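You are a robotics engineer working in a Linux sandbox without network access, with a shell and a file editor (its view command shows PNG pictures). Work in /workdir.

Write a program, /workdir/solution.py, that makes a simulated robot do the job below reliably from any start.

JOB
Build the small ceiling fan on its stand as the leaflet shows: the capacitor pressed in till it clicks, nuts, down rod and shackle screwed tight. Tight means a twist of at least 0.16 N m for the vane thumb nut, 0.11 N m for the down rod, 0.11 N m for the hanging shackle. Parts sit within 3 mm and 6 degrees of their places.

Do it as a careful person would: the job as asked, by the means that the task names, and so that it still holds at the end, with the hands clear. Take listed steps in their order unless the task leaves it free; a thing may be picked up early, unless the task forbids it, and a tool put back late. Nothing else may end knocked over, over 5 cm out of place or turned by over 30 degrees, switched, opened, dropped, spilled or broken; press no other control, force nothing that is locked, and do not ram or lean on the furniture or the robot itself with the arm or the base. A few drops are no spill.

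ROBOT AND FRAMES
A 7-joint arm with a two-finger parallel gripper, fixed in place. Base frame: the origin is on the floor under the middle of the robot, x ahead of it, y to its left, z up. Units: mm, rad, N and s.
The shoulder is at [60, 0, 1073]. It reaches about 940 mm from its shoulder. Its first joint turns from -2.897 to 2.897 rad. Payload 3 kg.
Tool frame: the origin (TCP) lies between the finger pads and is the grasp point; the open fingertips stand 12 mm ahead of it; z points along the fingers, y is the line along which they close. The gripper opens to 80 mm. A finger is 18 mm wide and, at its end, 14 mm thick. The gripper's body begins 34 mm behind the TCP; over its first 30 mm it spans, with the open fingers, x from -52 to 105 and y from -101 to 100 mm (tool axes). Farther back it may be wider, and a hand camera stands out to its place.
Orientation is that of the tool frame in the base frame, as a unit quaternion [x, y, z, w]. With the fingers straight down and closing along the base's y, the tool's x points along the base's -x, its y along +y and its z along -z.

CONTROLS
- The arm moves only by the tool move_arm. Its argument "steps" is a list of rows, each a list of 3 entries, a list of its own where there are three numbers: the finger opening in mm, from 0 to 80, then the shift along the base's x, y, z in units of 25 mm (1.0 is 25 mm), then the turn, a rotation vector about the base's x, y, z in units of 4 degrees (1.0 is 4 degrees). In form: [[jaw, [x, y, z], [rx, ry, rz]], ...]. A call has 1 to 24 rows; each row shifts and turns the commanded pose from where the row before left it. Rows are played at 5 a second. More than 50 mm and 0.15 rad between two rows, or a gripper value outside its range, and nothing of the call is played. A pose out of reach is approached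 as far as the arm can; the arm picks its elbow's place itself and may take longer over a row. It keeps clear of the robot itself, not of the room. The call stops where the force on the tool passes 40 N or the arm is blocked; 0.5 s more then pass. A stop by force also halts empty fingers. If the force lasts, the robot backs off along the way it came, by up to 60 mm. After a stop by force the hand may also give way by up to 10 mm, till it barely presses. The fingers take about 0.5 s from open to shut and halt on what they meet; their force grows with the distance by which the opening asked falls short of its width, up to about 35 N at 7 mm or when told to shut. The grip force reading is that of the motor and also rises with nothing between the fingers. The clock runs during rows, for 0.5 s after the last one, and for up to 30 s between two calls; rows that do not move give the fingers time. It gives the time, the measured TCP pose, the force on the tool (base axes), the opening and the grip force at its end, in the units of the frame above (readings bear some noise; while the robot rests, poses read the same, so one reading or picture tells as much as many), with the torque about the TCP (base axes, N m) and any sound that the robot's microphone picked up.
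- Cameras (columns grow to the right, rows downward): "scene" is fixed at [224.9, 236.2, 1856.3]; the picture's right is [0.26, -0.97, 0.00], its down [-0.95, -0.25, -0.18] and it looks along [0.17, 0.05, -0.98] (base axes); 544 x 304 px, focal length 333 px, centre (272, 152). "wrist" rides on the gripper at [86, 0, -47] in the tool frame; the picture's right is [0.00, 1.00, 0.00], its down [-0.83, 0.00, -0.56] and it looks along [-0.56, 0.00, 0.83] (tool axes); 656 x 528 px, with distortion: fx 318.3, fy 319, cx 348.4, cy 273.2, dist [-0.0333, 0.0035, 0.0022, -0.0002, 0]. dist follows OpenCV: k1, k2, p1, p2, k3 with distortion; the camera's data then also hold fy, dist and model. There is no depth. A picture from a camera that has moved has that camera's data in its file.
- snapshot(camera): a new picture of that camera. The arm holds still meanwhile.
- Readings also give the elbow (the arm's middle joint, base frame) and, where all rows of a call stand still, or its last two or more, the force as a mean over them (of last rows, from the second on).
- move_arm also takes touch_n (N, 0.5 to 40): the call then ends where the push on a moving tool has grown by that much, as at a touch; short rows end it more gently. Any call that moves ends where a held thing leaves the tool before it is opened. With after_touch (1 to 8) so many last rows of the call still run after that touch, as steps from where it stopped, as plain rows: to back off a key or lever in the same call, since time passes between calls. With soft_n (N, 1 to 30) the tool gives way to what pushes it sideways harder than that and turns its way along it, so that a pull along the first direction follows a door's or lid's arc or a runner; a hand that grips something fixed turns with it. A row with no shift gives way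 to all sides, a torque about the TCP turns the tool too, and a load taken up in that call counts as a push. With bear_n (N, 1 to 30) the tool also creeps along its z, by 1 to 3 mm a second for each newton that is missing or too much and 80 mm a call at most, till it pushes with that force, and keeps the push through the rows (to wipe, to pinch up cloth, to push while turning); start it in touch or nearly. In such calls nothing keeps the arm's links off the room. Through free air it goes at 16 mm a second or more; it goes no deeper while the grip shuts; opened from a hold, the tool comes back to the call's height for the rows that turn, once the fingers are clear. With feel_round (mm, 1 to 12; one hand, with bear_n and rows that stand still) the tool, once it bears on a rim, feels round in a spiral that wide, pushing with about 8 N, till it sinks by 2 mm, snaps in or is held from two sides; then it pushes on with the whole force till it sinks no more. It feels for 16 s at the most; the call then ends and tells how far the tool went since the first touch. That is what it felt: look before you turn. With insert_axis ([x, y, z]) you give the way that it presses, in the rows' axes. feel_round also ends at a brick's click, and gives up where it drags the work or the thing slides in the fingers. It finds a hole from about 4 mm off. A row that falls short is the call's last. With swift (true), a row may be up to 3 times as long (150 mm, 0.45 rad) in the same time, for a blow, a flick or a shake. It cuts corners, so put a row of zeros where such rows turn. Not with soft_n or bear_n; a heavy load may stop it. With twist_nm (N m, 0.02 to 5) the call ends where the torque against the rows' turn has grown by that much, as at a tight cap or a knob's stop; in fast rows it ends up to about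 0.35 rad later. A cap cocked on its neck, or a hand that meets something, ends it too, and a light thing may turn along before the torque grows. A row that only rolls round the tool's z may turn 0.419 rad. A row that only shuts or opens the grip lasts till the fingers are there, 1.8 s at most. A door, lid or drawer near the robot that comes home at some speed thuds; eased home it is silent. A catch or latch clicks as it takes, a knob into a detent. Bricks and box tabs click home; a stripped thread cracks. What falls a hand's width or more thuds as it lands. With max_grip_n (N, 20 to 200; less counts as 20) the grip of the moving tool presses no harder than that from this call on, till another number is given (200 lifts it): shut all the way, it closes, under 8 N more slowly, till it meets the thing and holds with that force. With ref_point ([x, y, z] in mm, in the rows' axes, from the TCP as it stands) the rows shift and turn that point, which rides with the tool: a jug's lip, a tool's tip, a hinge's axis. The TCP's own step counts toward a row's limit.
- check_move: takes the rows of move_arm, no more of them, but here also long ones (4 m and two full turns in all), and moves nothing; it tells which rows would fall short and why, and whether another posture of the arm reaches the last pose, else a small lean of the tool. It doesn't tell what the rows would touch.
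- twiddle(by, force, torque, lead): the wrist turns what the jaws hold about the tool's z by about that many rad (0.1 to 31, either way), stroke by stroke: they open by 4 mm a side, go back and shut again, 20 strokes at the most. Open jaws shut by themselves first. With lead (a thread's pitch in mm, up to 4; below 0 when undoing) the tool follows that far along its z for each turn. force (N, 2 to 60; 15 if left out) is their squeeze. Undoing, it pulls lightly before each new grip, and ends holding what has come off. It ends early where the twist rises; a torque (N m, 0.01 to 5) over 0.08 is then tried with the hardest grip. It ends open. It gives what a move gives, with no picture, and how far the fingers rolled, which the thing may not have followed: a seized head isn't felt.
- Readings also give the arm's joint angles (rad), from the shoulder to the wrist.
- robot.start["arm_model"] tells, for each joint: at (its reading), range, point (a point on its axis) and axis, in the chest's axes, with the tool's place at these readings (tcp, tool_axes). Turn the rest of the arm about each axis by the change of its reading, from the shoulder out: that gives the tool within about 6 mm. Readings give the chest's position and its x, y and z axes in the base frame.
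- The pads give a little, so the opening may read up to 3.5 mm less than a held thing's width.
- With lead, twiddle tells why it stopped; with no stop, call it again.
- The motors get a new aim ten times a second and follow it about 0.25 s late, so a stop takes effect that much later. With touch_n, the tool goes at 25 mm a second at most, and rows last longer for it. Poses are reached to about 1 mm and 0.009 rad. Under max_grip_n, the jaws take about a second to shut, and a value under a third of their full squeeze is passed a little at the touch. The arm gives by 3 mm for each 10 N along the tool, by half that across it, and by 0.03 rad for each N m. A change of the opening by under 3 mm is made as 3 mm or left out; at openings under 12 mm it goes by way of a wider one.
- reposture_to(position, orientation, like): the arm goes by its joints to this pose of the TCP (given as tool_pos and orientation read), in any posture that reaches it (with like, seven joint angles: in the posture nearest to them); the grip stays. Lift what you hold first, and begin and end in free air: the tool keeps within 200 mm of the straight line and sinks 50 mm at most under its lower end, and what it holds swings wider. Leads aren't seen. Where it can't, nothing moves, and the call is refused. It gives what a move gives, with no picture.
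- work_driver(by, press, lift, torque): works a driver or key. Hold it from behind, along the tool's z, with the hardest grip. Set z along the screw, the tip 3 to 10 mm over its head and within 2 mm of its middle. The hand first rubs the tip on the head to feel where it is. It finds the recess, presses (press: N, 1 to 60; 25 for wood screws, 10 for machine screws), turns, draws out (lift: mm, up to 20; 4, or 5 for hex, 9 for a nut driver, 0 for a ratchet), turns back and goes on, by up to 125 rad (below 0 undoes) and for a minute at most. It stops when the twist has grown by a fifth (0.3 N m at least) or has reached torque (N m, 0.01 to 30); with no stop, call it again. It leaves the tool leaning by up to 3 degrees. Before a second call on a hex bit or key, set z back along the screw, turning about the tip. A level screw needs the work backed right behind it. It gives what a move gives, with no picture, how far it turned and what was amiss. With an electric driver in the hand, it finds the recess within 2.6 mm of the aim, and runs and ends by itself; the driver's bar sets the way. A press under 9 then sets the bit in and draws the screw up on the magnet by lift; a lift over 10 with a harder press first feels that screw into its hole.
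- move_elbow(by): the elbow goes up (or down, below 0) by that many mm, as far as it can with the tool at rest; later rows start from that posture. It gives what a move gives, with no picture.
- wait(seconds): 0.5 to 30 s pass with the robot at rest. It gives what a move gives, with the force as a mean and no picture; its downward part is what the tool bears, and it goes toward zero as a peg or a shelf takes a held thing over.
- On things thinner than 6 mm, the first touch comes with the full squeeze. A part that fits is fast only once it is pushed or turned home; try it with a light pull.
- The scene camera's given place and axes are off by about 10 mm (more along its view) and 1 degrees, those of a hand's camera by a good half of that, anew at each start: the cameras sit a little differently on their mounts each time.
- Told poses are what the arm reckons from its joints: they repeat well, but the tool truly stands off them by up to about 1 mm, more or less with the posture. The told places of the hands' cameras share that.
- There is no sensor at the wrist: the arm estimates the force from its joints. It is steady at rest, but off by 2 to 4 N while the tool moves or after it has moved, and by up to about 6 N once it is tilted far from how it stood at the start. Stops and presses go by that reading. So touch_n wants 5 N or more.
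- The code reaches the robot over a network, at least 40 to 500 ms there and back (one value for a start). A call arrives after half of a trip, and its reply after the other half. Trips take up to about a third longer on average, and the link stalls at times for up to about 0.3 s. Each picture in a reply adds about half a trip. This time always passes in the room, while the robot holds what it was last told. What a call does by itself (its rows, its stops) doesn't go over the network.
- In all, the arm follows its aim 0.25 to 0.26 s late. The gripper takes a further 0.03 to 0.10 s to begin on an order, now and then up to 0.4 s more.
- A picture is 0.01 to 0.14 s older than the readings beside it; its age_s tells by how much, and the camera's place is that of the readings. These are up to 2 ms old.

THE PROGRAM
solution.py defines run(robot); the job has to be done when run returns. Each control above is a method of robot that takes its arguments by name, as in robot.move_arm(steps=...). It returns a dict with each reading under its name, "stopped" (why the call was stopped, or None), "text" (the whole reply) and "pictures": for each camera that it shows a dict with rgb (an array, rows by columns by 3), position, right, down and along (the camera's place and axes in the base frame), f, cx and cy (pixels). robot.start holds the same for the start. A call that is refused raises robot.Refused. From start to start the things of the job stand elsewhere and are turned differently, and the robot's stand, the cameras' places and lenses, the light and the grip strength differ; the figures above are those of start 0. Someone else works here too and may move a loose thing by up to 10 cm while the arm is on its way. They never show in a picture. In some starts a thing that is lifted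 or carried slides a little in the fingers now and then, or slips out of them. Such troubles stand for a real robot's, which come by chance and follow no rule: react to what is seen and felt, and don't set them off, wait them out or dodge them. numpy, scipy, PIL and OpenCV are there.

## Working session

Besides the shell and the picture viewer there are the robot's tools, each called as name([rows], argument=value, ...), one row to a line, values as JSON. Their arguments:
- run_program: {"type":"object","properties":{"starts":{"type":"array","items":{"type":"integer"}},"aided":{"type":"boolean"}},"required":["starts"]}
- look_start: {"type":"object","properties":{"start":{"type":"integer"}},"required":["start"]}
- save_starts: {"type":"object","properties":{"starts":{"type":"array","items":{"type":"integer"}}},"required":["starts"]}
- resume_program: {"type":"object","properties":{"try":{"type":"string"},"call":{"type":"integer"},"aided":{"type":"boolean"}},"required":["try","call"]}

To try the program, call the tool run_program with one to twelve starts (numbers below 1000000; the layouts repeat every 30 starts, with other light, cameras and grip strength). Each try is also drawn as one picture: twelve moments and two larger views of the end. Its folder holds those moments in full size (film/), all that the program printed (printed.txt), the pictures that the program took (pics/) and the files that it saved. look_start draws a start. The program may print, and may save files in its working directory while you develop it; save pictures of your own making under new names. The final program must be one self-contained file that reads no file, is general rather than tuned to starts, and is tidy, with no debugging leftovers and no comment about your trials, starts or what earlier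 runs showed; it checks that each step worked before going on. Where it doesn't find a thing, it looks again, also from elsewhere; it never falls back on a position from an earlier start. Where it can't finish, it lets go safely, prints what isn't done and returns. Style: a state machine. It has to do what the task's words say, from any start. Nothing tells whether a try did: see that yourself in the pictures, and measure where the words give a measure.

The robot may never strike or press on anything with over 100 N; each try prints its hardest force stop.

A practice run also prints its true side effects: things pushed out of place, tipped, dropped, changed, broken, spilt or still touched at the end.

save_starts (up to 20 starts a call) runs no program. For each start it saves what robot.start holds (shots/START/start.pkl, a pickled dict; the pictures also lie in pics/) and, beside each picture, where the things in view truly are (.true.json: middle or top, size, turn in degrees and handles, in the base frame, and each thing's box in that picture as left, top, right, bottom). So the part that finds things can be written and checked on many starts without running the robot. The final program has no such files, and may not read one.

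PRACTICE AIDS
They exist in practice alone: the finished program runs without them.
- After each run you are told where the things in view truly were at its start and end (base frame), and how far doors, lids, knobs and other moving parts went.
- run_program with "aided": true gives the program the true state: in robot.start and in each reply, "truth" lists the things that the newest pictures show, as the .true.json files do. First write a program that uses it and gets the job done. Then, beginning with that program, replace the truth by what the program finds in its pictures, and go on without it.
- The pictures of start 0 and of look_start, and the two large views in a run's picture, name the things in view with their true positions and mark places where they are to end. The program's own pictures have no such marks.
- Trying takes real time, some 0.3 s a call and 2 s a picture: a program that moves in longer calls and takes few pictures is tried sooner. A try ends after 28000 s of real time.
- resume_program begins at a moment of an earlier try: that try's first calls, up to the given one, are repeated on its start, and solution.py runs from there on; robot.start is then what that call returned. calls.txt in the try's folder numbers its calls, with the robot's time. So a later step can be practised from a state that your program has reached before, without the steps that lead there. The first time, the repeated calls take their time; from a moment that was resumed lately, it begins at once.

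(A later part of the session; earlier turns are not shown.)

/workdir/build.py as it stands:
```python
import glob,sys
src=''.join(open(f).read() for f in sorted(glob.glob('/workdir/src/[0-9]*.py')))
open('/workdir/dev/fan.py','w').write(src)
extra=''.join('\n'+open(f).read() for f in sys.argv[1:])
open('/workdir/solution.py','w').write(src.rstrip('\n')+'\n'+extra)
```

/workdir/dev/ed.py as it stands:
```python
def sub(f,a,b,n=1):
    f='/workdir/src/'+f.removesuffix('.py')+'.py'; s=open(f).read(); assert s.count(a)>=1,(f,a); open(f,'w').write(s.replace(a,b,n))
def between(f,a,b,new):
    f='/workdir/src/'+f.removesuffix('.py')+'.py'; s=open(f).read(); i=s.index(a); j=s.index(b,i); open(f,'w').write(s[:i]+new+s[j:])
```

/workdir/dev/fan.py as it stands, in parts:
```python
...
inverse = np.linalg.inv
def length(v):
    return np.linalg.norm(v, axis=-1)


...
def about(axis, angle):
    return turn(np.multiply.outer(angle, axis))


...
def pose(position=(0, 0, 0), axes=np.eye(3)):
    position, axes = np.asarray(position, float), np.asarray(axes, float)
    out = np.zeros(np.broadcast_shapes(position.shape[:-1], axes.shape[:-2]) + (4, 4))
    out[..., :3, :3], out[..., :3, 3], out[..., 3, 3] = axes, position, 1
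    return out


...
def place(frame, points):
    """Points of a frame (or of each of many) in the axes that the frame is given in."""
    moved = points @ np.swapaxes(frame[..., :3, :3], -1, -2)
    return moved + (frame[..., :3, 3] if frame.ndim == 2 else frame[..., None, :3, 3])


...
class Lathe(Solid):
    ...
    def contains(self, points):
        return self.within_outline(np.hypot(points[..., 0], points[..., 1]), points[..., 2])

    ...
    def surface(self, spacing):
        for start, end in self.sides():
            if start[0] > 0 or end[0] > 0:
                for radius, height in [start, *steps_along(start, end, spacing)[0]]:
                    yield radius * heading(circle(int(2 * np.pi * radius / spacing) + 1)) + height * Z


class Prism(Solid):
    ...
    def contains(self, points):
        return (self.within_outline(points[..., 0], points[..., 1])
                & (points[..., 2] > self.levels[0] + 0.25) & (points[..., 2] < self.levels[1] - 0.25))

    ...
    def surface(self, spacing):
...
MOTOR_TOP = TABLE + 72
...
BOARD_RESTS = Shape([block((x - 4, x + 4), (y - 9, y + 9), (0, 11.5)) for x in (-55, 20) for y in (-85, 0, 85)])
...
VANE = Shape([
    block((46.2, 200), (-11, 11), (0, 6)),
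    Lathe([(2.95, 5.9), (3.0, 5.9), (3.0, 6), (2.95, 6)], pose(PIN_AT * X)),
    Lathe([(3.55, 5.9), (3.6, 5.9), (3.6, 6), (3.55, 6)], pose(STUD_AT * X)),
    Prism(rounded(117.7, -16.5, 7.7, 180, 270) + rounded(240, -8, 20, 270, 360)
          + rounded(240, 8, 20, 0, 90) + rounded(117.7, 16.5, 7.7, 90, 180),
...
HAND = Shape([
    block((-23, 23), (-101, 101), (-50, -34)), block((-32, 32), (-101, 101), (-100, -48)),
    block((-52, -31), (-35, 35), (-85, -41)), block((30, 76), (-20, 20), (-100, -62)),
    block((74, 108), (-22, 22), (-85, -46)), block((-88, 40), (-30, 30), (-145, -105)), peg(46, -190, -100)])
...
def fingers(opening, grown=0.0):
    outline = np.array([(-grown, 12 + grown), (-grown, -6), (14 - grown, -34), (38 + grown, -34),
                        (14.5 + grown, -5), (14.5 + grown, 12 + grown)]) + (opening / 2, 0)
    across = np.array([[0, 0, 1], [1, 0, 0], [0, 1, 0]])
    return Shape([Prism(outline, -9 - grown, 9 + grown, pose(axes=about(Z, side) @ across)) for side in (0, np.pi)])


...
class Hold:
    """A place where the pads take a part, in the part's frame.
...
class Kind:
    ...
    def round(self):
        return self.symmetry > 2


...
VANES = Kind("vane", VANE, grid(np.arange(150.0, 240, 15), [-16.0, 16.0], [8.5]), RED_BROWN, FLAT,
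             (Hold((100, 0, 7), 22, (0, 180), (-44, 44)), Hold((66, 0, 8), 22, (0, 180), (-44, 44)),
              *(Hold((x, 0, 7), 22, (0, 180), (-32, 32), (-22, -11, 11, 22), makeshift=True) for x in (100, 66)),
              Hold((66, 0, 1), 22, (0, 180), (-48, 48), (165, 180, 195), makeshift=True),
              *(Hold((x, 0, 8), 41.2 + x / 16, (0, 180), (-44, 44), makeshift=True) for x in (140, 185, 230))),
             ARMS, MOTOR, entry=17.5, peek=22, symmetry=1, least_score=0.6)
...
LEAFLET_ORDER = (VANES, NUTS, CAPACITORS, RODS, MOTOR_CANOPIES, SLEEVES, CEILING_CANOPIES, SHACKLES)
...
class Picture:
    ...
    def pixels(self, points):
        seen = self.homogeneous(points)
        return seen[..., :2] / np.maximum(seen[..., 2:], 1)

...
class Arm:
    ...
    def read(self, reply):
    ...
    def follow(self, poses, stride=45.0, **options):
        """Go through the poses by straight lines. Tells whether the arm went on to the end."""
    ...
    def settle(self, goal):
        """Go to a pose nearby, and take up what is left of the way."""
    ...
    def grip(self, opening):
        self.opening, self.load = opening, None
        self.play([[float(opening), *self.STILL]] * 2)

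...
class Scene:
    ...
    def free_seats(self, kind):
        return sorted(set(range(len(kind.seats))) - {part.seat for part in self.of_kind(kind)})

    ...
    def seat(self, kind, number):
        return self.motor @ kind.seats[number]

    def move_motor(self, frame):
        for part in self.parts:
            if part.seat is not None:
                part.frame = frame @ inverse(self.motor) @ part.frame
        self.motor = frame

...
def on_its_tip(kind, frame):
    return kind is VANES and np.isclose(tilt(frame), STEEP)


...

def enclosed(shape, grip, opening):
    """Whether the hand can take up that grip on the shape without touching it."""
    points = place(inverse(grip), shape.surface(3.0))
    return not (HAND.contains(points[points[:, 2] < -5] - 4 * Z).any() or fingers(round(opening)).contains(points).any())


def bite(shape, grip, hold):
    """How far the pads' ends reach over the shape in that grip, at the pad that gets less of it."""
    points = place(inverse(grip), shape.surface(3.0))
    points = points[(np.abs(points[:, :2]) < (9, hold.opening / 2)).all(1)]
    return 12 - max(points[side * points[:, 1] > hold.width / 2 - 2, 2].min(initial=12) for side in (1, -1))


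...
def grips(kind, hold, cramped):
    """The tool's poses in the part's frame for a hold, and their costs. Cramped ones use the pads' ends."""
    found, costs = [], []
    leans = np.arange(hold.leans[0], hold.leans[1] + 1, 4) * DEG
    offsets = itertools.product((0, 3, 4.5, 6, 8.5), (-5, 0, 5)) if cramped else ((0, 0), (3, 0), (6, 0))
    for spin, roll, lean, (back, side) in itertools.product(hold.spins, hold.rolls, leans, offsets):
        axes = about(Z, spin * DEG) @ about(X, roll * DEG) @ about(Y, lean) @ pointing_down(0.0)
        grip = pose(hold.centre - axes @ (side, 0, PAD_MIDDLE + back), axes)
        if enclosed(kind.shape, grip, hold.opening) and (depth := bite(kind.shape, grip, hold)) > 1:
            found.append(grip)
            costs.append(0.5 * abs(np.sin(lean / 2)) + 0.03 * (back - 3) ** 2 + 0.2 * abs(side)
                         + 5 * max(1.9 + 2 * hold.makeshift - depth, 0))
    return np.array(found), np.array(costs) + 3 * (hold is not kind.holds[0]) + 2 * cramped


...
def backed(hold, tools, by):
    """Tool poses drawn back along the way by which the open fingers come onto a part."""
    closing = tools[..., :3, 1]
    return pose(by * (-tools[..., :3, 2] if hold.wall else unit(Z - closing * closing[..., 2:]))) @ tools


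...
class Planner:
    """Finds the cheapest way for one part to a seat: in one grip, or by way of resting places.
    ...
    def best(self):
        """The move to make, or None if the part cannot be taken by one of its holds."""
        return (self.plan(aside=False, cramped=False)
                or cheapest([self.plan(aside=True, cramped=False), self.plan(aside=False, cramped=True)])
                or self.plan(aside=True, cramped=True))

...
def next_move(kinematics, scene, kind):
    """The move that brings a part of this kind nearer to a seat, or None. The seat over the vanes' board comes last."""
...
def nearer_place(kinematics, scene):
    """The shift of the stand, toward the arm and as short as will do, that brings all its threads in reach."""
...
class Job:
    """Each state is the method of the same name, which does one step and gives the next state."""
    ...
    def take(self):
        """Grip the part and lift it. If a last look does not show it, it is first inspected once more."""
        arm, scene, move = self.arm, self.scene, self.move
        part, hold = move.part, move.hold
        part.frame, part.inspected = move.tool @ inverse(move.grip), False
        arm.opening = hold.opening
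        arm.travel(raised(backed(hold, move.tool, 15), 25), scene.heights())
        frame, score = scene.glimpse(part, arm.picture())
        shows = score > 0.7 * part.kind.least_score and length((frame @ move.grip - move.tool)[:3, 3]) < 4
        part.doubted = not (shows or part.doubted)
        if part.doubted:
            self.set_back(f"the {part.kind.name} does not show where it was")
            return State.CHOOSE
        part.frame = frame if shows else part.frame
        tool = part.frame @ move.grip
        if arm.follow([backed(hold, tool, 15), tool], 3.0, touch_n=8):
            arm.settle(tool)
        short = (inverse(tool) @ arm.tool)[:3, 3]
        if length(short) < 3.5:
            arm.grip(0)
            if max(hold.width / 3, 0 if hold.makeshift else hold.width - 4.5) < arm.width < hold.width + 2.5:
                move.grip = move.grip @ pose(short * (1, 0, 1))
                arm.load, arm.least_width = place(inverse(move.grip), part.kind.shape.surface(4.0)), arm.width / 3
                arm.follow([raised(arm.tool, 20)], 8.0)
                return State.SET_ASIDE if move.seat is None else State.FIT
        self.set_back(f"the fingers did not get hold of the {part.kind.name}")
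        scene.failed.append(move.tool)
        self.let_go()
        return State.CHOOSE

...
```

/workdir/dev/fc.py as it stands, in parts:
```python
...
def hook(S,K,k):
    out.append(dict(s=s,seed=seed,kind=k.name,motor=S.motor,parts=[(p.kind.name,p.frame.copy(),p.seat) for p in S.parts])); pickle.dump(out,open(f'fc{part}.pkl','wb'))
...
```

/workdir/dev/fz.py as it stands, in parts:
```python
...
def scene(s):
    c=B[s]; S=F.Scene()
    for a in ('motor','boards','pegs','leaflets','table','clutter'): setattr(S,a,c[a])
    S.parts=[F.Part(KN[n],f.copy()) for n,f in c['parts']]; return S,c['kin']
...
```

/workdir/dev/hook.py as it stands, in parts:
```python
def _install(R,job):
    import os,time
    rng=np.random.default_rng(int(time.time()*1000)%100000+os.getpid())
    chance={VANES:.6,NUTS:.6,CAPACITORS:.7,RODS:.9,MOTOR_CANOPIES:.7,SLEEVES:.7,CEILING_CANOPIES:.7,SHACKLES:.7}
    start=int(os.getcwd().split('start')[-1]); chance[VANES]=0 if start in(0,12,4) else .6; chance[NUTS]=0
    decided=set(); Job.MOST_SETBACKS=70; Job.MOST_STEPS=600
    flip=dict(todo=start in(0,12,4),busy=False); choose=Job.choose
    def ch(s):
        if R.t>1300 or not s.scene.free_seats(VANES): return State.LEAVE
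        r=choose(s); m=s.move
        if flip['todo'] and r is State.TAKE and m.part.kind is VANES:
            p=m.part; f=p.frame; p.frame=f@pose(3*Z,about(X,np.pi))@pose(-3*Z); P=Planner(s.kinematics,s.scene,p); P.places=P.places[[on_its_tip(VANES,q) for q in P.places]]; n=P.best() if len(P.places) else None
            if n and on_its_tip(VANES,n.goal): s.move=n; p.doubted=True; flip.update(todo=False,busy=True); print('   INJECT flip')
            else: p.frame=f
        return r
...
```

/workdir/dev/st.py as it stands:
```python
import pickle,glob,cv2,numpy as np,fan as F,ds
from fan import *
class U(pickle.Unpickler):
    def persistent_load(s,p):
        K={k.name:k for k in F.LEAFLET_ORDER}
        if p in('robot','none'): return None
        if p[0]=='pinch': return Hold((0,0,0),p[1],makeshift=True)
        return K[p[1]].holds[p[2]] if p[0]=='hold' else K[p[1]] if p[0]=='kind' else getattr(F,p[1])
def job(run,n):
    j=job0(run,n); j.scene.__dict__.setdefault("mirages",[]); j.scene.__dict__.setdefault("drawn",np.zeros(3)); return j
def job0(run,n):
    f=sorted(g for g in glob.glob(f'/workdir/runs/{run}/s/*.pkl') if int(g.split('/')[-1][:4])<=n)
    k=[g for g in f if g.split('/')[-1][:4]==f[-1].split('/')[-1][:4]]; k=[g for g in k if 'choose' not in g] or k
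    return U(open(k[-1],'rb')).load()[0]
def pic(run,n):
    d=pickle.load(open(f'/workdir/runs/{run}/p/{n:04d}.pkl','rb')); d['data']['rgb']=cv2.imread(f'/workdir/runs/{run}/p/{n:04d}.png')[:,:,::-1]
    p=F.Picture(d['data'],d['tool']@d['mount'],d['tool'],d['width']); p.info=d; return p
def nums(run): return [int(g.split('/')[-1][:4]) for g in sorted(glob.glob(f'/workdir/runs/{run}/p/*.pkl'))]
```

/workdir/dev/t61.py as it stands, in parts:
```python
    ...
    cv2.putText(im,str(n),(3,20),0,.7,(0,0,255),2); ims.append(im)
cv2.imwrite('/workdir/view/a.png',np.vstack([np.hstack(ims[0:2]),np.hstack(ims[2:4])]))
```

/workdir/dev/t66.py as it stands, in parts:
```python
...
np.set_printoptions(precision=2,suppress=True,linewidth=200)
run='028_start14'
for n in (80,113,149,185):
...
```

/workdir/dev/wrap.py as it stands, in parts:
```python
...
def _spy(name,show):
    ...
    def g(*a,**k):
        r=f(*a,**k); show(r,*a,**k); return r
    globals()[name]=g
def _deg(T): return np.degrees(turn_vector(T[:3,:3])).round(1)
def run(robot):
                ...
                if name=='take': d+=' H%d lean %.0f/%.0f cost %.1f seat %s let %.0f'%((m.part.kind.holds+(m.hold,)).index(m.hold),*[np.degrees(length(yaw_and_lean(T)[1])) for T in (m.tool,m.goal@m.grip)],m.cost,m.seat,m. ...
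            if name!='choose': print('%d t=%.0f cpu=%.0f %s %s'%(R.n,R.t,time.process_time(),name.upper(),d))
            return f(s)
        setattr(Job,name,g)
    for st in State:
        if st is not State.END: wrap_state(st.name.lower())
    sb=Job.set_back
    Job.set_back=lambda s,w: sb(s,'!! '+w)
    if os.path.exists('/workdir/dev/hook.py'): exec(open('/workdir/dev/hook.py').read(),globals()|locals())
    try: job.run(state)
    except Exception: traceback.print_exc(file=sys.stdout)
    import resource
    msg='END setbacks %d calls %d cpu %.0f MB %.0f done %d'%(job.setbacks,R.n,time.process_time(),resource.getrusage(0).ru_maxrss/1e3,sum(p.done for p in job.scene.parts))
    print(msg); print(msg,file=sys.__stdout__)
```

```bash
cd /workdir/runs; sed -n '150,160p;186,197p' 028_start14/calls.txt | tr '\n' ';'; cd ../dev; cat > t67.py <<'E'
from st import *
np.set_printoptions(precision=2,suppress=True,linewidth=200)
run='028_start14'; ims=[]
for n,k in ((152,149),(161,149),(188,185),(198,185)):
    j=job(run,k); m=j.move; p=pic(run,n); im=cv2.imread(f'/workdir/runs/{run}/p/{n:04d}.png')
    def draw(pts,c):
        for u,v in p.pixels(pts).astype(int):
            if 0<=u<656 and 0<=v<528: im[v,u]=c
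    draw(place(m.tool,fingers(31).surface(3.5)),(0,255,255))
    draw(place(j.scene.boards[0],BOARD_RESTS.surface(2.0)),(255,0,0))
    draw(j.scene.clutter,(0,0,255))
    cv2.putText(im,str(n),(3,20),0,.7,(0,0,255),2); ims.append(im)
cv2.imwrite('/workdir/view/a.png',np.vstack([np.hstack(ims[0:2]),np.hstack(ims[2:4])]))
E
OMP_NUM_THREADS=1 python t67.py
```

```text
150 387.3 s move_arm;151 388.6 s move_arm;152 388.7 s snapshot;153 392.5 s move_arm;154 393.3 s move_arm;155 394.2 s move_arm;156 395.0 s move_arm;157 395.9 s move_arm;158 396.9 s move_arm;159 398.4 s move_arm;160 401.8 s move_arm;186 479.4 s move_arm;187 480.9 s move_arm;188 481.0 s snapshot;189 484.6 s move_arm;190 485.6 s move_arm;191 486.4 s move_arm;192 487.3 s move_arm;193 488.1 s move_arm;194 489.4 s move_arm;195 491.0 s move_arm;196 492.4 s move_arm;197 496.2 s move_arm;
```

View /workdir/view/a.png

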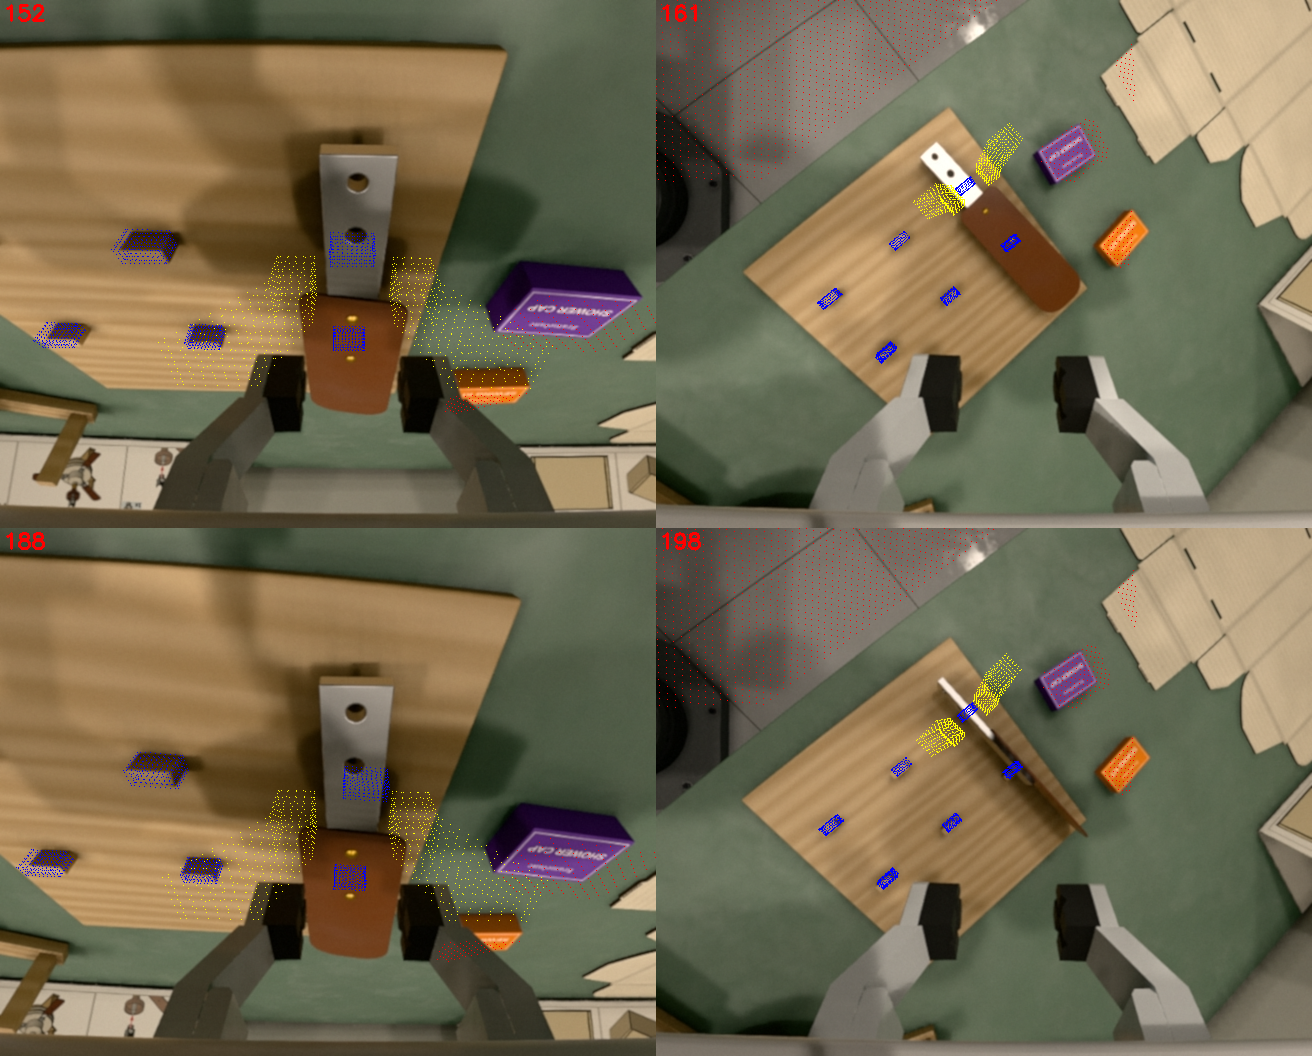

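```bash
cd /workdir; sed -n 1,75p src/30_catalogue.py
```

```text
# ------------------------------------------------------------------ the things' shapes
# The z of a part points up when the part is fitted. The motor's origin is the middle of its
# top, with x toward the capacitor's socket; a vane's origin is the same point.

TABLE = 740.0
BOARD_TOP = TABLE + 8
VANE_RESTS = TABLE + 19.5
MOTOR_TOP = TABLE + 72
ARMS = pose(axes=about(Z, np.array([180, 60, -60]) * DEG))
PIN_AT, STUD_AT, SOCKET_AT = 55.0, 76.0, 25.0


def rounded(x, y, radius, start, end):
    return [(x + radius * np.cos(a), y + radius * np.sin(a)) for a in np.linspace(start, end, 4) * DEG]


MOTOR_BODY = Lathe([(0, -52), (68, -52), (88, -38), (93, -24.2), (93, -19.3), (93, -3), (90, 0), (0, 0)])
MOTOR = Shape(
    [MOTOR_BODY, peg(5.8, 0, 15.5), Lathe([(10.3, 0), (12.7, 0), (12.7, 7.4), (10.3, 7.4)], pose(SOCKET_AT * X))]
    + [solid for arm in ARMS for solid in (
        peg(2.45, 0, 10, arm @ pose(PIN_AT * X)), peg(2.95, 0, 17.5, arm @ pose(STUD_AT * X)),
        block((161, 175), (-13.8, 13.8), (-60, -0.8), arm), block((50, 180), (-20, 20), (-72, -60), arm))],
    spacing=5.0)
MOTOR_AND_FEET = Shape([peg(90, -1, 0), *(block((50, 180), (-20, 20), (-61, -60), arm) for arm in ARMS)])
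BOARD = Shape([block((-125, 125), (-125, 125), (-8, 0))], spacing=8.0)
BOARD_PEG = Shape([peg(7, 0, 12)])
BOARD_RESTS = Shape([block((x - 4, x + 4), (y - 9, y + 9), (0, 11.5)) for x in (-55, 20) for y in (-85, 0, 85)])
LEAFLET = Shape([block((5, 302), (-210, 210), (-1, 0), pose(axes=about(Y, -60.5 * DEG)))], spacing=8.0)
VANE = Shape([
    block((46.2, 200), (-11, 11), (0, 6)),
    Lathe([(2.95, 5.9), (3.0, 5.9), (3.0, 6), (2.95, 6)], pose(PIN_AT * X)),
    Lathe([(3.55, 5.9), (3.6, 5.9), (3.6, 6), (3.55, 6)], pose(STUD_AT * X)),
    Prism(rounded(117.7, -16.5, 7.7, 180, 270) + rounded(240, -8, 20, 270, 360)
          + rounded(240, 8, 20, 0, 90) + rounded(117.7, 16.5, 7.7, 90, 180),
          -2.5, 0, pose(8.5 * Z, about(X, 7.2 * DEG)))], spacing=4.0)
NUT = Shape([Lathe([(2.9, 0), (7, 0), (7, 4), (12.3, 4), (12.3, 14), (2.9, 14)])])
CAPACITOR = Shape([Lathe([(0, 0), (8.6, 0), (9.85, 1.2), (9.85, 36), (0, 36)])])
ROD = Shape([Lathe([(0, 0), (8.8, 0), (8.8, 150), (5.2, 154), (5.2, 169), (0, 169)])], spacing=3.0)
MOTOR_CANOPY = Shape([Lathe([(40, 0), (43.7, 0), (43.7, 40), (16, 54), (16, 68), (9.35, 68), (9.35, 52), (40, 37)])],
                     spacing=4.0)
SLEEVE = Shape([Lathe([(9.7, 0), (14, 0), (14, 30), (9.7, 30)])])
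CEILING_CANOPY = Shape([Lathe([(9.8, 0), (15, 0), (15, 10), (38.7, 27), (38.7, 48), (34.6, 48), (34.6, 29),
                               (9.8, 12)])], spacing=4.0)
SHACKLE = Shape([
    Lathe([(5.9, 0), (11.9, 0), (11.9, 16), (5.9, 16)]), block((-12.5, 12.5), (-14.8, 14.8), (16, 19.5)),
    block((-12.5, 12.5), (-14.8, -12.3), (19.5, 50)), block((-12.5, 12.5), (12.3, 14.8), (19.5, 50)),
    Lathe([(0, -12), (10.9, -12), (10.9, -7.9), (7.6, -2.9), (7.6, 2.9), (10.9, 7.9), (10.9, 12), (0, 12)],
          pose(36 * Z, about(X, np.pi / 2)), creases=False)], spacing=2.5)

# The hand, in the tool frame.
CAMERA_MOUNT = pose((86, 0, -47), turn(turn_vector(np.array([[0, -0.8271, -0.5621], [1, 0, 0], [0, -0.5621, 0.8271]]))))
HAND = Shape([
    block((-23, 23), (-101, 101), (-50, -34)), block((-32, 32), (-101, 101), (-100, -48)),
    block((-52, -31), (-35, 35), (-85, -41)), block((30, 76), (-20, 20), (-100, -62)),
    block((74, 108), (-22, 22), (-85, -46)), block((-88, 40), (-30, 30), (-145, -105)), peg(46, -190, -100)])


@functools.cache
def fingers(opening, grown=0.0):
    outline = np.array([(-grown, 12 + grown), (-grown, -6), (14 - grown, -34), (38 + grown, -34),
                        (14.5 + grown, -5), (14.5 + grown, 12 + grown)]) + (opening / 2, 0)
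    across = np.array([[0, 0, 1], [1, 0, 0], [0, 1, 0]])
    return Shape([Prism(outline, -9 - grown, 9 + grown, pose(axes=about(Z, side) @ across)) for side in (0, np.pi)])
```

```bash
cd /workdir/dev; export OMP_NUM_THREADS=1; cat > e1.py <<'E'
from ed import *
sub('35_kinds','(Hold((100, 0, 7), 22, (0, 180), (-44, 44)), Hold((66, 0, 8), 22','(Hold((97.5, 0, 6.2), 22, (0, 180), (-44, 44)), Hold((66, 0, 8), 22')
sub('35_kinds','for x in (100, 66)),','for x in (97.5, 66)),')
sub('80_planner','''def enclosed(shape, grip, opening):
    """Whether the hand can take up that grip on the shape without touching it."""
    points = place(inverse(grip), shape.surface(3.0))
    return not (HAND.contains(points[points[:, 2] < -5] - 4 * Z).any() or fingers(round(opening)).contains(points).any())
''','''def enclosed(shape, grip, opening, spare=0.0):
    """Whether the hand can take up that grip on the shape without touching it."""
    points = place(inverse(grip), shape.surface(3.0))
    return not (HAND.contains(points[points[:, 2] < -5] - 4 * Z).any()
                or fingers(round(opening), spare).contains(points).any())
''')
sub('80_planner','''                         + 5 * max(1.9 + 2 * hold.makeshift - depth, 0))''','''                         + 5 * max(2.5 + 1.5 * hold.makeshift - depth, 0)
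                         + 2 * (not enclosed(kind.shape, grip, hold.opening, 1.5)))''')
sub('90_job','''        if arm.follow([backed(hold, tool, 15), tool], 3.0, touch_n=8):
            arm.settle(tool)''','''        if arm.follow([backed(hold, tool, 15), tool], 3.0, touch_n=8) and length((arm.tool - tool)[:3, 3]) < 3.5:
            arm.settle(tool)''')
E
python e1.py; cd ..; python build.py dev/wrap.py; cd dev; cat > t62.py <<'E'
from fan import *
import fan as F
for k in LEAFLET_ORDER:
    for i,h in enumerate(k.holds):
        g,c=F.grips(k,h,False)
        near=np.array([not enclosed(k.shape,G,h.opening,1.5) for G in g])
        lean=np.degrees(np.arctan2(g[:,0,2]+g[:,1,2],-g[:,2,2])).round()
        print(k.name,i,len(g),'near',near.sum(),sorted(set(lean[near].astype(int).tolist()))[:14])
E
python t62.py; cp /tmp/a0.txt /tmp/b0.txt; cp /tmp/a1.txt /tmp/b1.txt; (python fz.py 0 > /tmp/a0.txt 2>&1 &  python fz.py 1 > /tmp/a1.txt 2>&1; wait); diff <(cat /tmp/b?.txt | sort -n | sed 's/None [0-9]*s//') <(cat /tmp/a?.txt | sort -n| sed 's/None [0-9]*s//') | cut -c1-200
```

```text
vane 0 108 near 16 [-28, -24, 28, 32, 36, 40, 44]
vane 1 112 near 0 []
vane 2 278 near 52 [-39, -35, -33, -29, -26, -24, -19, -5, -4, 1, 10, 15, 19, 24]
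vane 3 299 near 0 []
vane 4 360 near 0 []
vane 5 96 near 0 []
vane 6 102 near 0 []
vane 7 106 near 0 []
thumb nut 0 270 near 0 []
thumb nut 1 3 near 0 []
capacitor 0 270 near 0 []
capacitor 1 3 near 0 []
down rod 0 175 near 0 []
down rod 1 54 near 0 []
down rod 2 51 near 0 []
motor canopy 0 130 near 52 [-76, -72, -68, -64, -60, -56, -52, -48, -44, -40, -36, -32, -28, -24]
motor canopy 1 126 near 0 []
sleeve 0 270 near 0 []
sleeve 1 3 near 0 []
ceiling canopy 0 126 near 12 [-40, -36, -32, 40]
ceiling canopy 1 69 near 34 [-180, -176, -172, -168, -156, -152, -148, -144, -140, -136, -132, -128, -124, -120]
shackle 0 226 near 0 []
shackle 1 270 near 0 []
shackle 2 117 near 0 []
16c16
< 15  shift 0 | thu 16/16 | thu 38/20 | mot>(507,224,774 t0) 16/16 | cei>(343,630,772 t0) 19/36 | cap>(657,79,758 t90) 22/22 | cap 34/56 | sha 42/48
---
> 15  shift 0 | thu 16/16 | thu 38/20 | mot>(507,224,774 t0) 16/16 | cei>(343,630,772 t0) 16/40 | cap>(657,79,758 t90) 22/22 | cap 34/56 | sha 42/48
18c18
< 17  shift 0 | thu>(600,341,819 t0) 4/4 | vanH1 16/16 | cap>(505,255,830 t0) 34/56 | sle 18/40 | cei 11/40 | sha>(778,-12,761 t90) 6/6 | sha 34/56
---
> 17  shift 0 | thu>(600,341,819 t0) 4/4 | vanH1 16/16 | cap>(505,255,830 t0) 34/56 | sle 18/40 | cei 15/36 | sha>(778,-12,761 t90) 6/6 | sha 34/56
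21c21
< 20  shift 0 | cap>(218,490,758 t90) 14/14 | cap 34/56 | sle 34/56 | cei 16/36 | sha 42/48
---
> 20  shift 0 | cap>(218,490,758 t90) 14/14 | cap 34/56 | sle 34/56 | sha 42/48
```

```bash
cd /workdir/dev; export OMP_NUM_THREADS=1; cat > t68.py <<'E'
import sys,fz,fan as F
from fan import *
for s in range(int(sys.argv[1]),30,2):
    S,K=fz.scene(s); S.move_motor(pose(nearer_place(K,S))@S.motor); o=[]
    for _ in range(8):
        if not S.free_seats(VANES): break
        m=next_move(K,S,VANES); p=m.part
        if p.kind is VANES: o.append('H%d L%+.0f b%.1f r%.1f%s'%(VANES.holds.index(m.hold),np.degrees(np.arcsin(m.grip[0,2])),bite(VANE,m.grip,m.hold),m.goal[2,3]-MOTOR_TOP,'' if enclosed(VANE,m.grip,31,1.5) else ' NEAR'))
        p.seat=m.seat; p.frame=m.goal if m.seat is None else S.seat(p.kind,m.seat)
    print(s,' | '.join(o),flush=True)
E
(python t68.py 0 > /tmp/c0.txt & python t68.py 1 > /tmp/c1.txt; wait); cat /tmp/c?.txt | sort -n
```

```text
0 H0 L-8 b3.7 r-0.0 | H0 L+0 b2.8 r-0.0 | H0 L-12 b4.1 r-0.0
1 H0 L-12 b4.1 r-0.0 | H0 L+0 b2.8 r-0.0 | H0 L-12 b4.1 r-0.0
2 H1 L+0 b4.0 r0.0 | H0 L+0 b2.8 r0.0 | H0 L+0 b2.8 r0.0
3 H0 L-12 b4.1 r0.0 | H0 L-4 b3.2 r0.0 | H0 L-8 b3.7 r0.0
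4 H0 L-8 b3.7 r-0.0 | H0 L+0 b2.8 r-0.0 | H0 L-4 b3.2 r-0.0
5 H0 L+0 b2.8 r-0.0 | H0 L+0 b2.8 r-0.0 | H0 L+8 b4.0 r-0.0
6 H0 L+0 b2.8 r0.0 | H0 L+0 b2.8 r0.0 | H0 L+0 b2.8 r0.0
7 H0 L-12 b4.1 r-0.0 | H0 L+0 b2.8 r-0.0 | H0 L+0 b2.8 r-0.0
8 H0 L-4 b3.2 r-0.0 | H0 L-4 b3.2 r-0.0 | H0 L-8 b3.7 r-0.0
9 H0 L+0 b2.8 r0.0 | H0 L-4 b3.2 r0.0 | H0 L+12 b4.6 r0.0
10 H0 L-12 b4.1 r-0.0 | H0 L+0 b2.8 r-0.0 | H0 L-12 b4.1 r-0.0
11 H0 L+0 b2.8 r-0.0 | H0 L+0 b2.8 r-0.0 | H0 L+8 b4.0 r-0.0
12 H0 L-12 b4.1 r0.0 | H0 L+0 b2.8 r0.0 | H0 L-12 b4.1 r0.0
13 H0 L+0 b2.8 r0.0 | H0 L-4 b3.2 r0.0 | H0 L+0 b2.8 r0.0
14 H0 L-4 b3.2 r0.0 | H0 L+4 b3.4 r0.0 | H0 L+8 b4.0 r0.0
15 H0 L-12 b4.1 r-0.0 | H0 L-4 b3.2 r-0.0 | H0 L+0 b2.8 r-0.0
16 H0 L+0 b2.8 r-0.0 | H0 L-4 b3.2 r-0.0 | H0 L+0 b2.8 r-0.0
17 H1 L-16 b3.4 r-0.0 | H0 L-4 b3.2 r-0.0 | H0 L-12 b4.1 r-0.0
18 H0 L-12 b4.1 r-0.0 | H0 L+0 b2.8 r-0.0 | H0 L-16 b4.6 r-0.0
19 H0 L-4 b3.2 r-0.0 | H0 L-4 b3.2 r-0.0 | H0 L-8 b3.7 r-0.0
20 H0 L-4 b3.2 r-0.0 | H0 L+0 b2.8 r-0.0 | H0 L-4 b3.2 r-0.0
21 H0 L+0 b2.8 r0.0 | H0 L+0 b2.8 r0.0 | H0 L+8 b4.0 r0.0
22 H0 L+4 b3.4 r-0.0 | H0 L-4 b3.2 r-0.0 | H0 L+0 b2.8 r-0.0
23 H1 L-8 b5.2 r0.6 | H0 L-12 b4.1 r0.0 | H0 L-4 b3.2 r0.0
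24 H0 L-4 b3.2 r0.0 | H0 L-4 b3.2 r0.0 | H0 L-8 b3.7 r0.0
25 H0 L-16 b4.6 r0.0 | H0 L+0 b2.8 r0.0 | H0 L-12 b4.1 r0.0
26 H0 L+0 b2.8 r0.0 | H0 L-4 b3.2 r0.0 | H0 L+0 b2.8 r0.0
27 H0 L-8 b3.7 r-0.0 | H0 L+0 b2.8 r-0.0 | H0 L+0 b2.8 r-0.0
28 H0 L+8 b4.0 r-0.0 | H0 L+0 b2.8 r-0.0 | H0 L+4 b3.4 r-0.0
29 H0 L-12 b4.1 r0.0 | H0 L+0 b2.8 r0.0 | H0 L-12 b4.1 r0.0
```

```bash
cd /workdir/dev; python - <<'E'
s=open('hook.py').read()
a=s.index("            p=m.part; f=p.frame;"); b=s.index("        return r\n    Job.choose")
s=s[:a]+"""            p=m.part; f=p.frame; p.frame=f@pose(3*Z,about(X,np.pi))@pose(-3*Z); n=Planner(s.kinematics,s.scene,p).best()
            if n: s.move=n; p.doubted=True; flip.update(todo=not on_its_tip(VANES,n.goal),busy=True); print('   INJECT flip',flip)
            else: p.frame=f
"""+s[b:]
s=s.replace("else .6;","else .4;").replace("R.t>1300","R.t>1000")
open('hook.py','w').write(s)
s=open('wrap.py').read()
s=s.replace("if os.path.exists('/workdir/dev/hook.py'):","if robot.start.get('truth') is not None and os.path.exists('/workdir/dev/hook.py'):")
open('wrap.py','w').write(s)
E
cd ..; python build.py dev/wrap.py
```

```text
(no output)
```

run_program(starts=[0,4,19,16,14], aided=true)

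```text
start 0: the program ran to its end; ended at 1031 s after 446 calls; force stops 0; side effects: none; picture: runs/029_start0/film.png
truly, at the start (base frame, mm): fan motor middle [448.0, 420.0, 785.0], turned -45.0 degrees; fan vane middle [110.0, 645.0, 766.0], turned 45.0 degrees; fan vane middle [170.0, 585.0, 766.0], turned 45.0 degrees; fan vane middle [230.0, 524.0, 766.0], turned 45.0 degrees; motor canopy middle [688.0, 211.0, 782.0], turned -137.0 degrees; rod sleeve middle [453.0, 109.0, 763.0], turned -55.0 degrees; ceiling canopy middle [583.0, -10.0, 772.0], turned 120.0 degrees; vane thumb nut middle [622.0, 105.0, 755.0], turned 60.0 degrees; vane thumb nut middle [508.0, 176.0, 755.0], turned -45.0 degrees; vane thumb nut middle [631.0, 289.0, 751.0], turned -168.0 degrees; capacitor middle [486.0, 80.0, 758.0], turned 50.0 degrees; down rod middle [724.0, 130.0, 832.0], turned -45.0 degrees; hanging shackle middle [756.0, 95.0, 759.0], turned -23.0 degrees
truly, at the end (base frame, mm): fan motor middle [448.0, 420.0, 785.0], turned -45.0 degrees; fan vane middle [110.0, 645.0, 766.0], turned 45.0 degrees; fan vane middle [170.0, 585.0, 766.0], turned 45.0 degrees; fan vane middle [200.0, 495.0, 766.0], turned -136.0 degrees; motor canopy middle [688.0, 211.0, 782.0], turned -137.0 degrees; rod sleeve middle [453.0, 109.0, 763.0], turned -55.0 degrees; ceiling canopy middle [583.0, -10.0, 772.0], turned 120.0 degrees; vane thumb nut middle [622.0, 105.0, 755.0], turned 60.0 degrees; vane thumb nut middle [508.0, 176.0, 755.0], turned -45.0 degrees; vane thumb nut middle [631.0, 289.0, 751.0], turned -168.0 degrees; capacitor middle [486.0, 80.0, 758.0], turned 50.0 degrees; down rod middle [724.0, 130.0, 832.0], turned -45.0 degrees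; hanging shackle middle [756.0, 95.0, 759.0], turned -23.0 degrees
END setbacks 0 calls 446 cpu 138 MB 363 done 0

start 4: the program ran to its end; ended at 1025 s after 422 calls; force stops 0; side effects: none; picture: runs/029_start4/film.png
truly, at the start (base frame, mm): fan motor middle [542.0, 442.0, 785.0], turned -43.0 degrees; fan vane middle [155.0, 628.0, 766.0], turned 45.0 degrees; fan vane middle [215.0, 568.0, 766.0], turned 45.0 degrees; fan vane middle [276.0, 508.0, 766.0], turned 45.0 degrees; motor canopy middle [717.0, 212.0, 782.0], turned -134.0 degrees; rod sleeve middle [651.0, 164.0, 763.0], turned 124.0 degrees; ceiling canopy middle [714.0, -51.0, 767.0], turned -17.0 degrees; vane thumb nut middle [564.0, 103.0, 755.0], turned -66.0 degrees; vane thumb nut middle [766.0, 74.0, 755.0], turned 63.0 degrees; vane thumb nut middle [682.0, 283.0, 755.0], turned 67.0 degrees; capacitor middle [680.0, 127.0, 758.0], turned -47.0 degrees; down rod middle [795.0, 130.0, 832.0], turned -45.0 degrees; hanging shackle middle [601.0, 45.0, 761.0], turned -97.0 degrees; parts board middle [213.0, 566.0, 750.0], turned -45.0 degrees
truly, at the end (base frame, mm): fan motor middle [542.0, 442.0, 785.0], turned -43.0 degrees; fan vane middle [155.0, 628.0, 766.0], turned 45.0 degrees; fan vane middle [215.0, 568.0, 766.0], turned 45.0 degrees; fan vane middle [274.0, 510.0, 766.0], turned 45.0 degrees; motor canopy middle [717.0, 212.0, 782.0], turned -134.0 degrees; rod sleeve middle [651.0, 164.0, 763.0], turned 124.0 degrees; ceiling canopy middle [714.0, -51.0, 767.0], turned -17.0 degrees; vane thumb nut middle [564.0, 103.0, 755.0], turned -66.0 degrees; vane thumb nut middle [766.0, 74.0, 755.0], turned 63.0 degrees; vane thumb nut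 middle [682.0, 283.0, 755.0], turned 67.0 degrees; capacitor middle [680.0, 127.0, 758.0], turned -47.0 degrees; down rod middle [795.0, 130.0, 832.0], turned -45.0 degrees; hanging shackle middle [601.0, 45.0, 761.0], turned -97.0 degrees
END setbacks 0 calls 422 cpu 189 MB 427 done 0

start 19: the program ran to its end; ended at 322 s after 100 calls; force stops 0; side effects: none; picture: runs/029_start19/film.png
truly, at the start (base frame, mm): fan motor middle [562.0, 394.0, 785.0], turned -46.0 degrees; fan vane middle [242.0, 648.0, 766.0], turned 43.0 degrees; fan vane middle [299.0, 586.0, 766.0], turned 43.0 degrees; fan vane middle [357.0, 524.0, 766.0], turned 43.0 degrees; motor canopy middle [755.0, 164.0, 782.0], turned -44.0 degrees; rod sleeve middle [667.0, 107.0, 763.0], turned -44.0 degrees; ceiling canopy middle [687.0, -22.0, 772.0], turned 99.0 degrees; vane thumb nut middle [541.0, 88.0, 751.0], turned -133.0 degrees; vane thumb nut middle [737.0, 57.0, 755.0], turned -156.0 degrees; vane thumb nut middle [659.0, 192.0, 755.0], turned -44.0 degrees; capacitor middle [642.0, 68.0, 758.0], turned 91.0 degrees; down rod middle [833.0, 106.0, 832.0], turned -44.0 degrees; hanging shackle middle [794.0, 84.0, 761.0], turned -150.0 degrees; parts board middle [297.0, 584.0, 750.0], turned -47.0 degrees; shower cap pack middle [116.0, 660.0, 749.0], turned -51.0 degrees
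truly, at the end (base frame, mm): fan motor middle [562.0, 394.0, 785.0], turned -46.0 degrees; fan vane middle [242.0, 648.0, 766.0], turned 43.0 degrees; fan vane middle [299.0, 586.0, 766.0], turned 43.0 degrees; fan vane middle [510.0, 531.0, 752.0], turned 17.0 degrees; motor canopy middle [755.0, 164.0, 782.0], turned -44.0 degrees; rod sleeve middle [667.0, 107.0, 763.0], turned -44.0 degrees; ceiling canopy middle [687.0, -22.0, 772.0], turned 99.0 degrees; vane thumb nut middle [541.0, 88.0, 751.0], turned -133.0 degrees; vane thumb nut middle [737.0, 57.0, 755.0], turned -156.0 degrees; vane thumb nut middle [659.0, 192.0, 755.0], turned -44.0 degrees; capacitor middle [642.0, 68.0, 758.0], turned 91.0 degrees; down rod middle [833.0, 106.0, 832.0], turned -44.0 degrees; hanging shackle middle [794.0, 84.0, 761.0], turned -150.0 degrees
END setbacks 72 calls 100 cpu 96 MB 365 done 0

start 16: the program ran to its end; ended at 558 s after 221 calls; force stops 0; side effects: none; picture: runs/029_start16/film.png
truly, at the start (base frame, mm): fan motor middle [598.0, 499.0, 785.0], turned -44.0 degrees; fan vane middle [251.0, 736.0, 766.0], turned 47.0 degrees; fan vane middle [313.0, 679.0, 766.0], turned 47.0 degrees; fan vane middle [376.0, 621.0, 766.0], turned 47.0 degrees; motor canopy middle [811.0, 316.0, 780.0], turned -178.0 degrees; rod sleeve middle [689.0, 198.0, 763.0], turned -46.0 degrees; ceiling canopy middle [733.0, 94.0, 772.0], turned -46.0 degrees; vane thumb nut middle [660.0, 147.0, 755.0], turned 10.0 degrees; vane thumb nut middle [640.0, 241.0, 755.0], turned -46.0 degrees; vane thumb nut middle [665.0, 270.0, 755.0], turned -136.0 degrees; capacitor middle [727.0, 273.0, 758.0], turned 85.0 degrees; down rod middle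 [855.0, 191.0, 832.0], turned -46.0 degrees; hanging shackle middle [760.0, 194.0, 761.0], turned -80.0 degrees
truly, at the end (base frame, mm): fan motor middle [573.0, 477.0, 785.0], turned -45.0 degrees; fan vane middle [559.0, 651.0, 818.0], turned 105.0 degrees; fan vane middle [491.0, 394.0, 818.0], turned -135.0 degrees; fan vane middle [747.0, 463.0, 818.0], turned -15.0 degrees; motor canopy middle [811.0, 316.0, 780.0], turned -178.0 degrees; rod sleeve middle [689.0, 198.0, 763.0], turned -46.0 degrees; ceiling canopy middle [733.0, 94.0, 772.0], turned -46.0 degrees; vane thumb nut middle [660.0, 147.0, 755.0], turned 10.0 degrees; vane thumb nut middle [640.0, 241.0, 755.0], turned -46.0 degrees; vane thumb nut middle [665.0, 270.0, 755.0], turned -136.0 degrees; capacitor middle [727.0, 273.0, 758.0], turned 85.0 degrees; down rod middle [855.0, 191.0, 832.0], turned -46.0 degrees; hanging shackle middle [760.0, 194.0, 761.0], turned -80.0 degrees
END setbacks 1 calls 221 cpu 94 MB 393 done 3

start 14: the program ran to its end; ended at 758 s after 299 calls; force stops 0; side effects: none; picture: runs/029_start14/film.png
truly, at the start (base frame, mm): fan motor middle [377.0, 632.0, 785.0], turned -45.0 degrees; fan vane middle [28.0, 842.0, 766.0], turned 45.0 degrees; fan vane middle [87.0, 782.0, 766.0], turned 45.0 degrees; fan vane middle [147.0, 721.0, 766.0], turned 45.0 degrees; motor canopy middle [570.0, 417.0, 782.0], turned 138.0 degrees; rod sleeve middle [468.0, 325.0, 763.0], turned 134.0 degrees; ceiling canopy middle [517.0, 194.0, 772.0], turned 5.0 degrees; vane thumb nut middle [600.0, 310.0, 755.0], turned 110.0 degrees; vane thumb nut middle [412.0, 351.0, 755.0], turned -19.0 degrees; vane thumb nut middle [472.0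, 408.0, 755.0], turned -71.0 degrees; capacitor middle [524.0, 325.0, 758.0], turned 154.0 degrees; down rod middle [653.0, 342.0, 832.0], turned -45.0 degrees; hanging shackle middle [697.0, 377.0, 758.0], turned -47.0 degrees
truly, at the end (base frame, mm): fan motor middle [385.0, 594.0, 785.0], turned -45.0 degrees; fan vane middle [371.0, 767.0, 818.0], turned 105.0 degrees; fan vane middle [303.0, 512.0, 818.0], turned -135.0 degrees; fan vane middle [558.0, 581.0, 818.0], turned -15.0 degrees; motor canopy middle [570.0, 417.0, 782.0], turned 138.0 degrees; rod sleeve middle [468.0, 325.0, 763.0], turned 134.0 degrees; ceiling canopy middle [517.0, 194.0, 772.0], turned 5.0 degrees; vane thumb nut middle [600.0, 310.0, 755.0], turned 110.0 degrees; vane thumb nut middle [412.0, 351.0, 755.0], turned -19.0 degrees; vane thumb nut middle [472.0, 408.0, 755.0], turned -71.0 degrees; capacitor middle [524.0, 325.0, 758.0], turned 154.0 degrees; down rod middle [653.0, 342.0, 832.0], turned -45.0 degrees; hanging shackle middle [697.0, 377.0, 758.0], turned -47.0 degrees
END setbacks 4 calls 299 cpu 112 MB 397 done 3
```

```bash
cd /workdir/runs; for s in 0 4; do echo == $s; grep -v "^    " 029_start$s/log.txt | cut -c1-130 | sed -n 3,16p; done; for s in 19 14 16; do echo == $s; grep -v "^    " 029_start$s/log.txt | grep -v "RECOVER\|REGAIN\|slipped\|CHECK\|not done" | uniq | cut -c1-130 | head -40; done
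```

```text
== 0
38 t=128 cpu=43 INSPECT thumb nut [631. 290. 750.] t51
46 t=154 cpu=47 INSPECT vane [229. 525. 766.] t0
   INJECT flip {'todo': True, 'busy': True}
54 t=176 cpu=62 TAKE vane [230. 524. 759.] t180 H4 lean 16/4 cost 27.2 seat None let 0
63 t=206 cpu=62 SET_ASIDE vane [230. 524. 759.] t180
69 t=222 cpu=63 INSPECT vane [200. 496. 762.] t165
   INJECT flip {'todo': True, 'busy': True}
77 t=242 cpu=66 TAKE vane [200. 496. 759.] t180 H4 lean 15/0 cost 30.2 seat None let 0
86 t=259 cpu=67 SET_ASIDE vane [200. 496. 759.] t180
90 t=267 cpu=68 INSPECT vane [200. 496. 763.] t165
   INJECT flip {'todo': True, 'busy': True}
97 t=283 cpu=71 TAKE vane [201. 495. 759.] t180 H4 lean 15/0 cost 34.2 seat None let 0
106 t=300 cpu=71 SET_ASIDE vane [201. 495. 759.] t180
110 t=309 cpu=72 INSPECT vane [200. 495. 762.] t165
== 4
38 t=126 cpu=39 INSPECT vane [275. 508. 766.] t0
   INJECT flip {'todo': True, 'busy': True}
45 t=145 cpu=51 TAKE vane [275. 508. 759.] t180 H4 lean 16/4 cost 26.6 seat None let 0
54 t=171 cpu=51 SET_ASIDE vane [276. 508. 759.] t180
59 t=184 cpu=52 INSPECT vane [247. 479. 762.] t165
   INJECT flip {'todo': True, 'busy': True}
67 t=204 cpu=55 TAKE vane [248. 479. 759.] t180 H4 lean 15/0 cost 30.9 seat None let 0
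76 t=221 cpu=56 SET_ASIDE vane [248. 479. 759.] t180
80 t=229 cpu=56 INSPECT vane [246. 480. 761.] t165
   INJECT flip {'todo': True, 'busy': True}
87 t=244 cpu=59 TAKE vane [247. 479. 759.] t180 H4 lean 15/0 cost 34.9 seat None let 0
96 t=261 cpu=60 SET_ASIDE vane [247. 479. 759.] t180
100 t=269 cpu=60 INSPECT vane [245. 480. 762.] t165
   INJECT flip {'todo': True, 'busy': True}
== 19
0 t=0 cpu=0 FIND_FAN 
23 t=59 cpu=9 SURVEY 
37 t=122 cpu=36 INSPECT vane [357. 524. 766.] t0
44 t=142 cpu=38 TAKE vane [357. 524. 766.] t0 H0 lean 4/4 cost 1.4 seat 2 let 0
53 t=158 cpu=39 FIT vane [357. 524. 766.] t0
   INJECT vane at 0.44 [525. 496. 854.]
65 t=184 cpu=40 SEEK 
!! no vane can be taken
99 t=297 cpu=96 LEAVE 
END setbacks 72 calls 100 cpu 96 MB 365 done 0
== 14
0 t=0 cpu=1 FIND_FAN 
26 t=62 cpu=10 SURVEY 
57 t=176 cpu=47 DRAW_STAND 
73 t=219 cpu=51 INSPECT vane [148. 723. 766.] t0
80 t=239 cpu=54 TAKE vane [148. 723. 766.] t0 H0 lean 4/4 cost 1.6 seat 2 let 0
89 t=256 cpu=54 FIT vane [148. 722. 766.] t0
   INJECT vane at 0.75 [475. 618. 854.]
102 t=290 cpu=55 SEEK 
117 t=350 cpu=76 INSPECT vane [478. 622. 824.] t25
124 t=366 cpu=78 TAKE vane [478. 622. 824.] t26 H1 lean 25/12 cost 7.2 seat 2 let 0
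134 t=384 cpu=78 FIT vane [478. 621. 824.] t26
148 t=407 cpu=79 INSPECT vane [ 88. 783. 766.] t0
156 t=429 cpu=82 TAKE vane [ 88. 783. 766.] t0 H0 lean 4/4 cost 1.0 seat 0 let 0
165 t=446 cpu=82 FIT vane [ 88. 783. 766.] t0
   INJECT vane at 0.60 [214. 661. 831.]
178 t=482 cpu=83 SEEK 
193 t=535 cpu=101 INSPECT vane [134. 777. 758.] t7
200 t=551 cpu=103 TAKE vane [133. 777. 757.] t7 H0 lean 4/4 cost 0.9 seat 0 let 0
209 t=567 cpu=103 FIT vane [134. 777. 757.] t7
!! the vane is not home
228 t=609 cpu=105 INSPECT vane [302. 515. 817.] t0
235 t=625 cpu=107 TAKE vane [302. 515. 818.] t0 H0 lean 4/4 cost 1.2 seat 0 let 0
244 t=641 cpu=107 FIT vane [302. 515. 818.] t0
!! the vane has slid in the fingers
246 t=643 cpu=107 FIT vane [302. 515. 818.] t0
263 t=678 cpu=109 INSPECT vane [ 28. 843. 766.] t0
272 t=702 cpu=110 TAKE vane [ 28. 843. 766.] t0 H0 lean 8/8 cost 3.5 seat 1 let 0
282 t=720 cpu=111 FIT vane [ 28. 843. 766.] t0
298 t=752 cpu=112 LEAVE 
END setbacks 4 calls 299 cpu 112 MB 397 done 3
== 16
0 t=0 cpu=0 FIND_FAN 
27 t=68 cpu=9 SURVEY 
42 t=136 cpu=37 DRAW_STAND 
58 t=178 cpu=42 INSPECT vane [376. 621. 766.] t0
65 t=199 cpu=45 TAKE vane [376. 621. 766.] t0 H0 lean 0/0 cost 3.5 seat 2 let 0
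74 t=215 cpu=45 FIT vane [376. 621. 766.] t0
89 t=242 cpu=46 INSPECT vane [314. 678. 766.] t0
97 t=261 cpu=48 TAKE vane [314. 679. 766.] t0 H0 lean 4/4 cost 1.7 seat 0 let 0
106 t=276 cpu=49 FIT vane [314. 678. 766.] t0
   INJECT vane at 0.18 [331. 671. 798.]
118 t=309 cpu=50 SEEK 
133 t=366 cpu=84 INSPECT vane [343. 669. 755.] t8
140 t=393 cpu=86 TAKE vane [343. 669. 755.] t8 H2 lean 12/13 cost 22.2 seat None let 0
149 t=408 cpu=87 SET_ASIDE vane [342. 669. 755.] t8
153 t=417 cpu=87 INSPECT vane [377. 621. 766.] t15
160 t=431 cpu=89 TAKE vane [378. 621. 766.] t0 H0 lean 4/4 cost 1.7 seat 0 let 0
169 t=445 cpu=89 FIT vane [377. 621. 766.] t0
187 t=486 cpu=91 INSPECT vane [251. 736. 766.] t0
195 t=506 cpu=92 TAKE vane [252. 736. 766.] t0 H0 lean 0/0 cost 2.5 seat 1 let 0
204 t=522 cpu=93 FIT vane [252. 736. 766.] t0
220 t=552 cpu=94 LEAVE 
END setbacks 1 calls 221 cpu 94 MB 393 done 3
```

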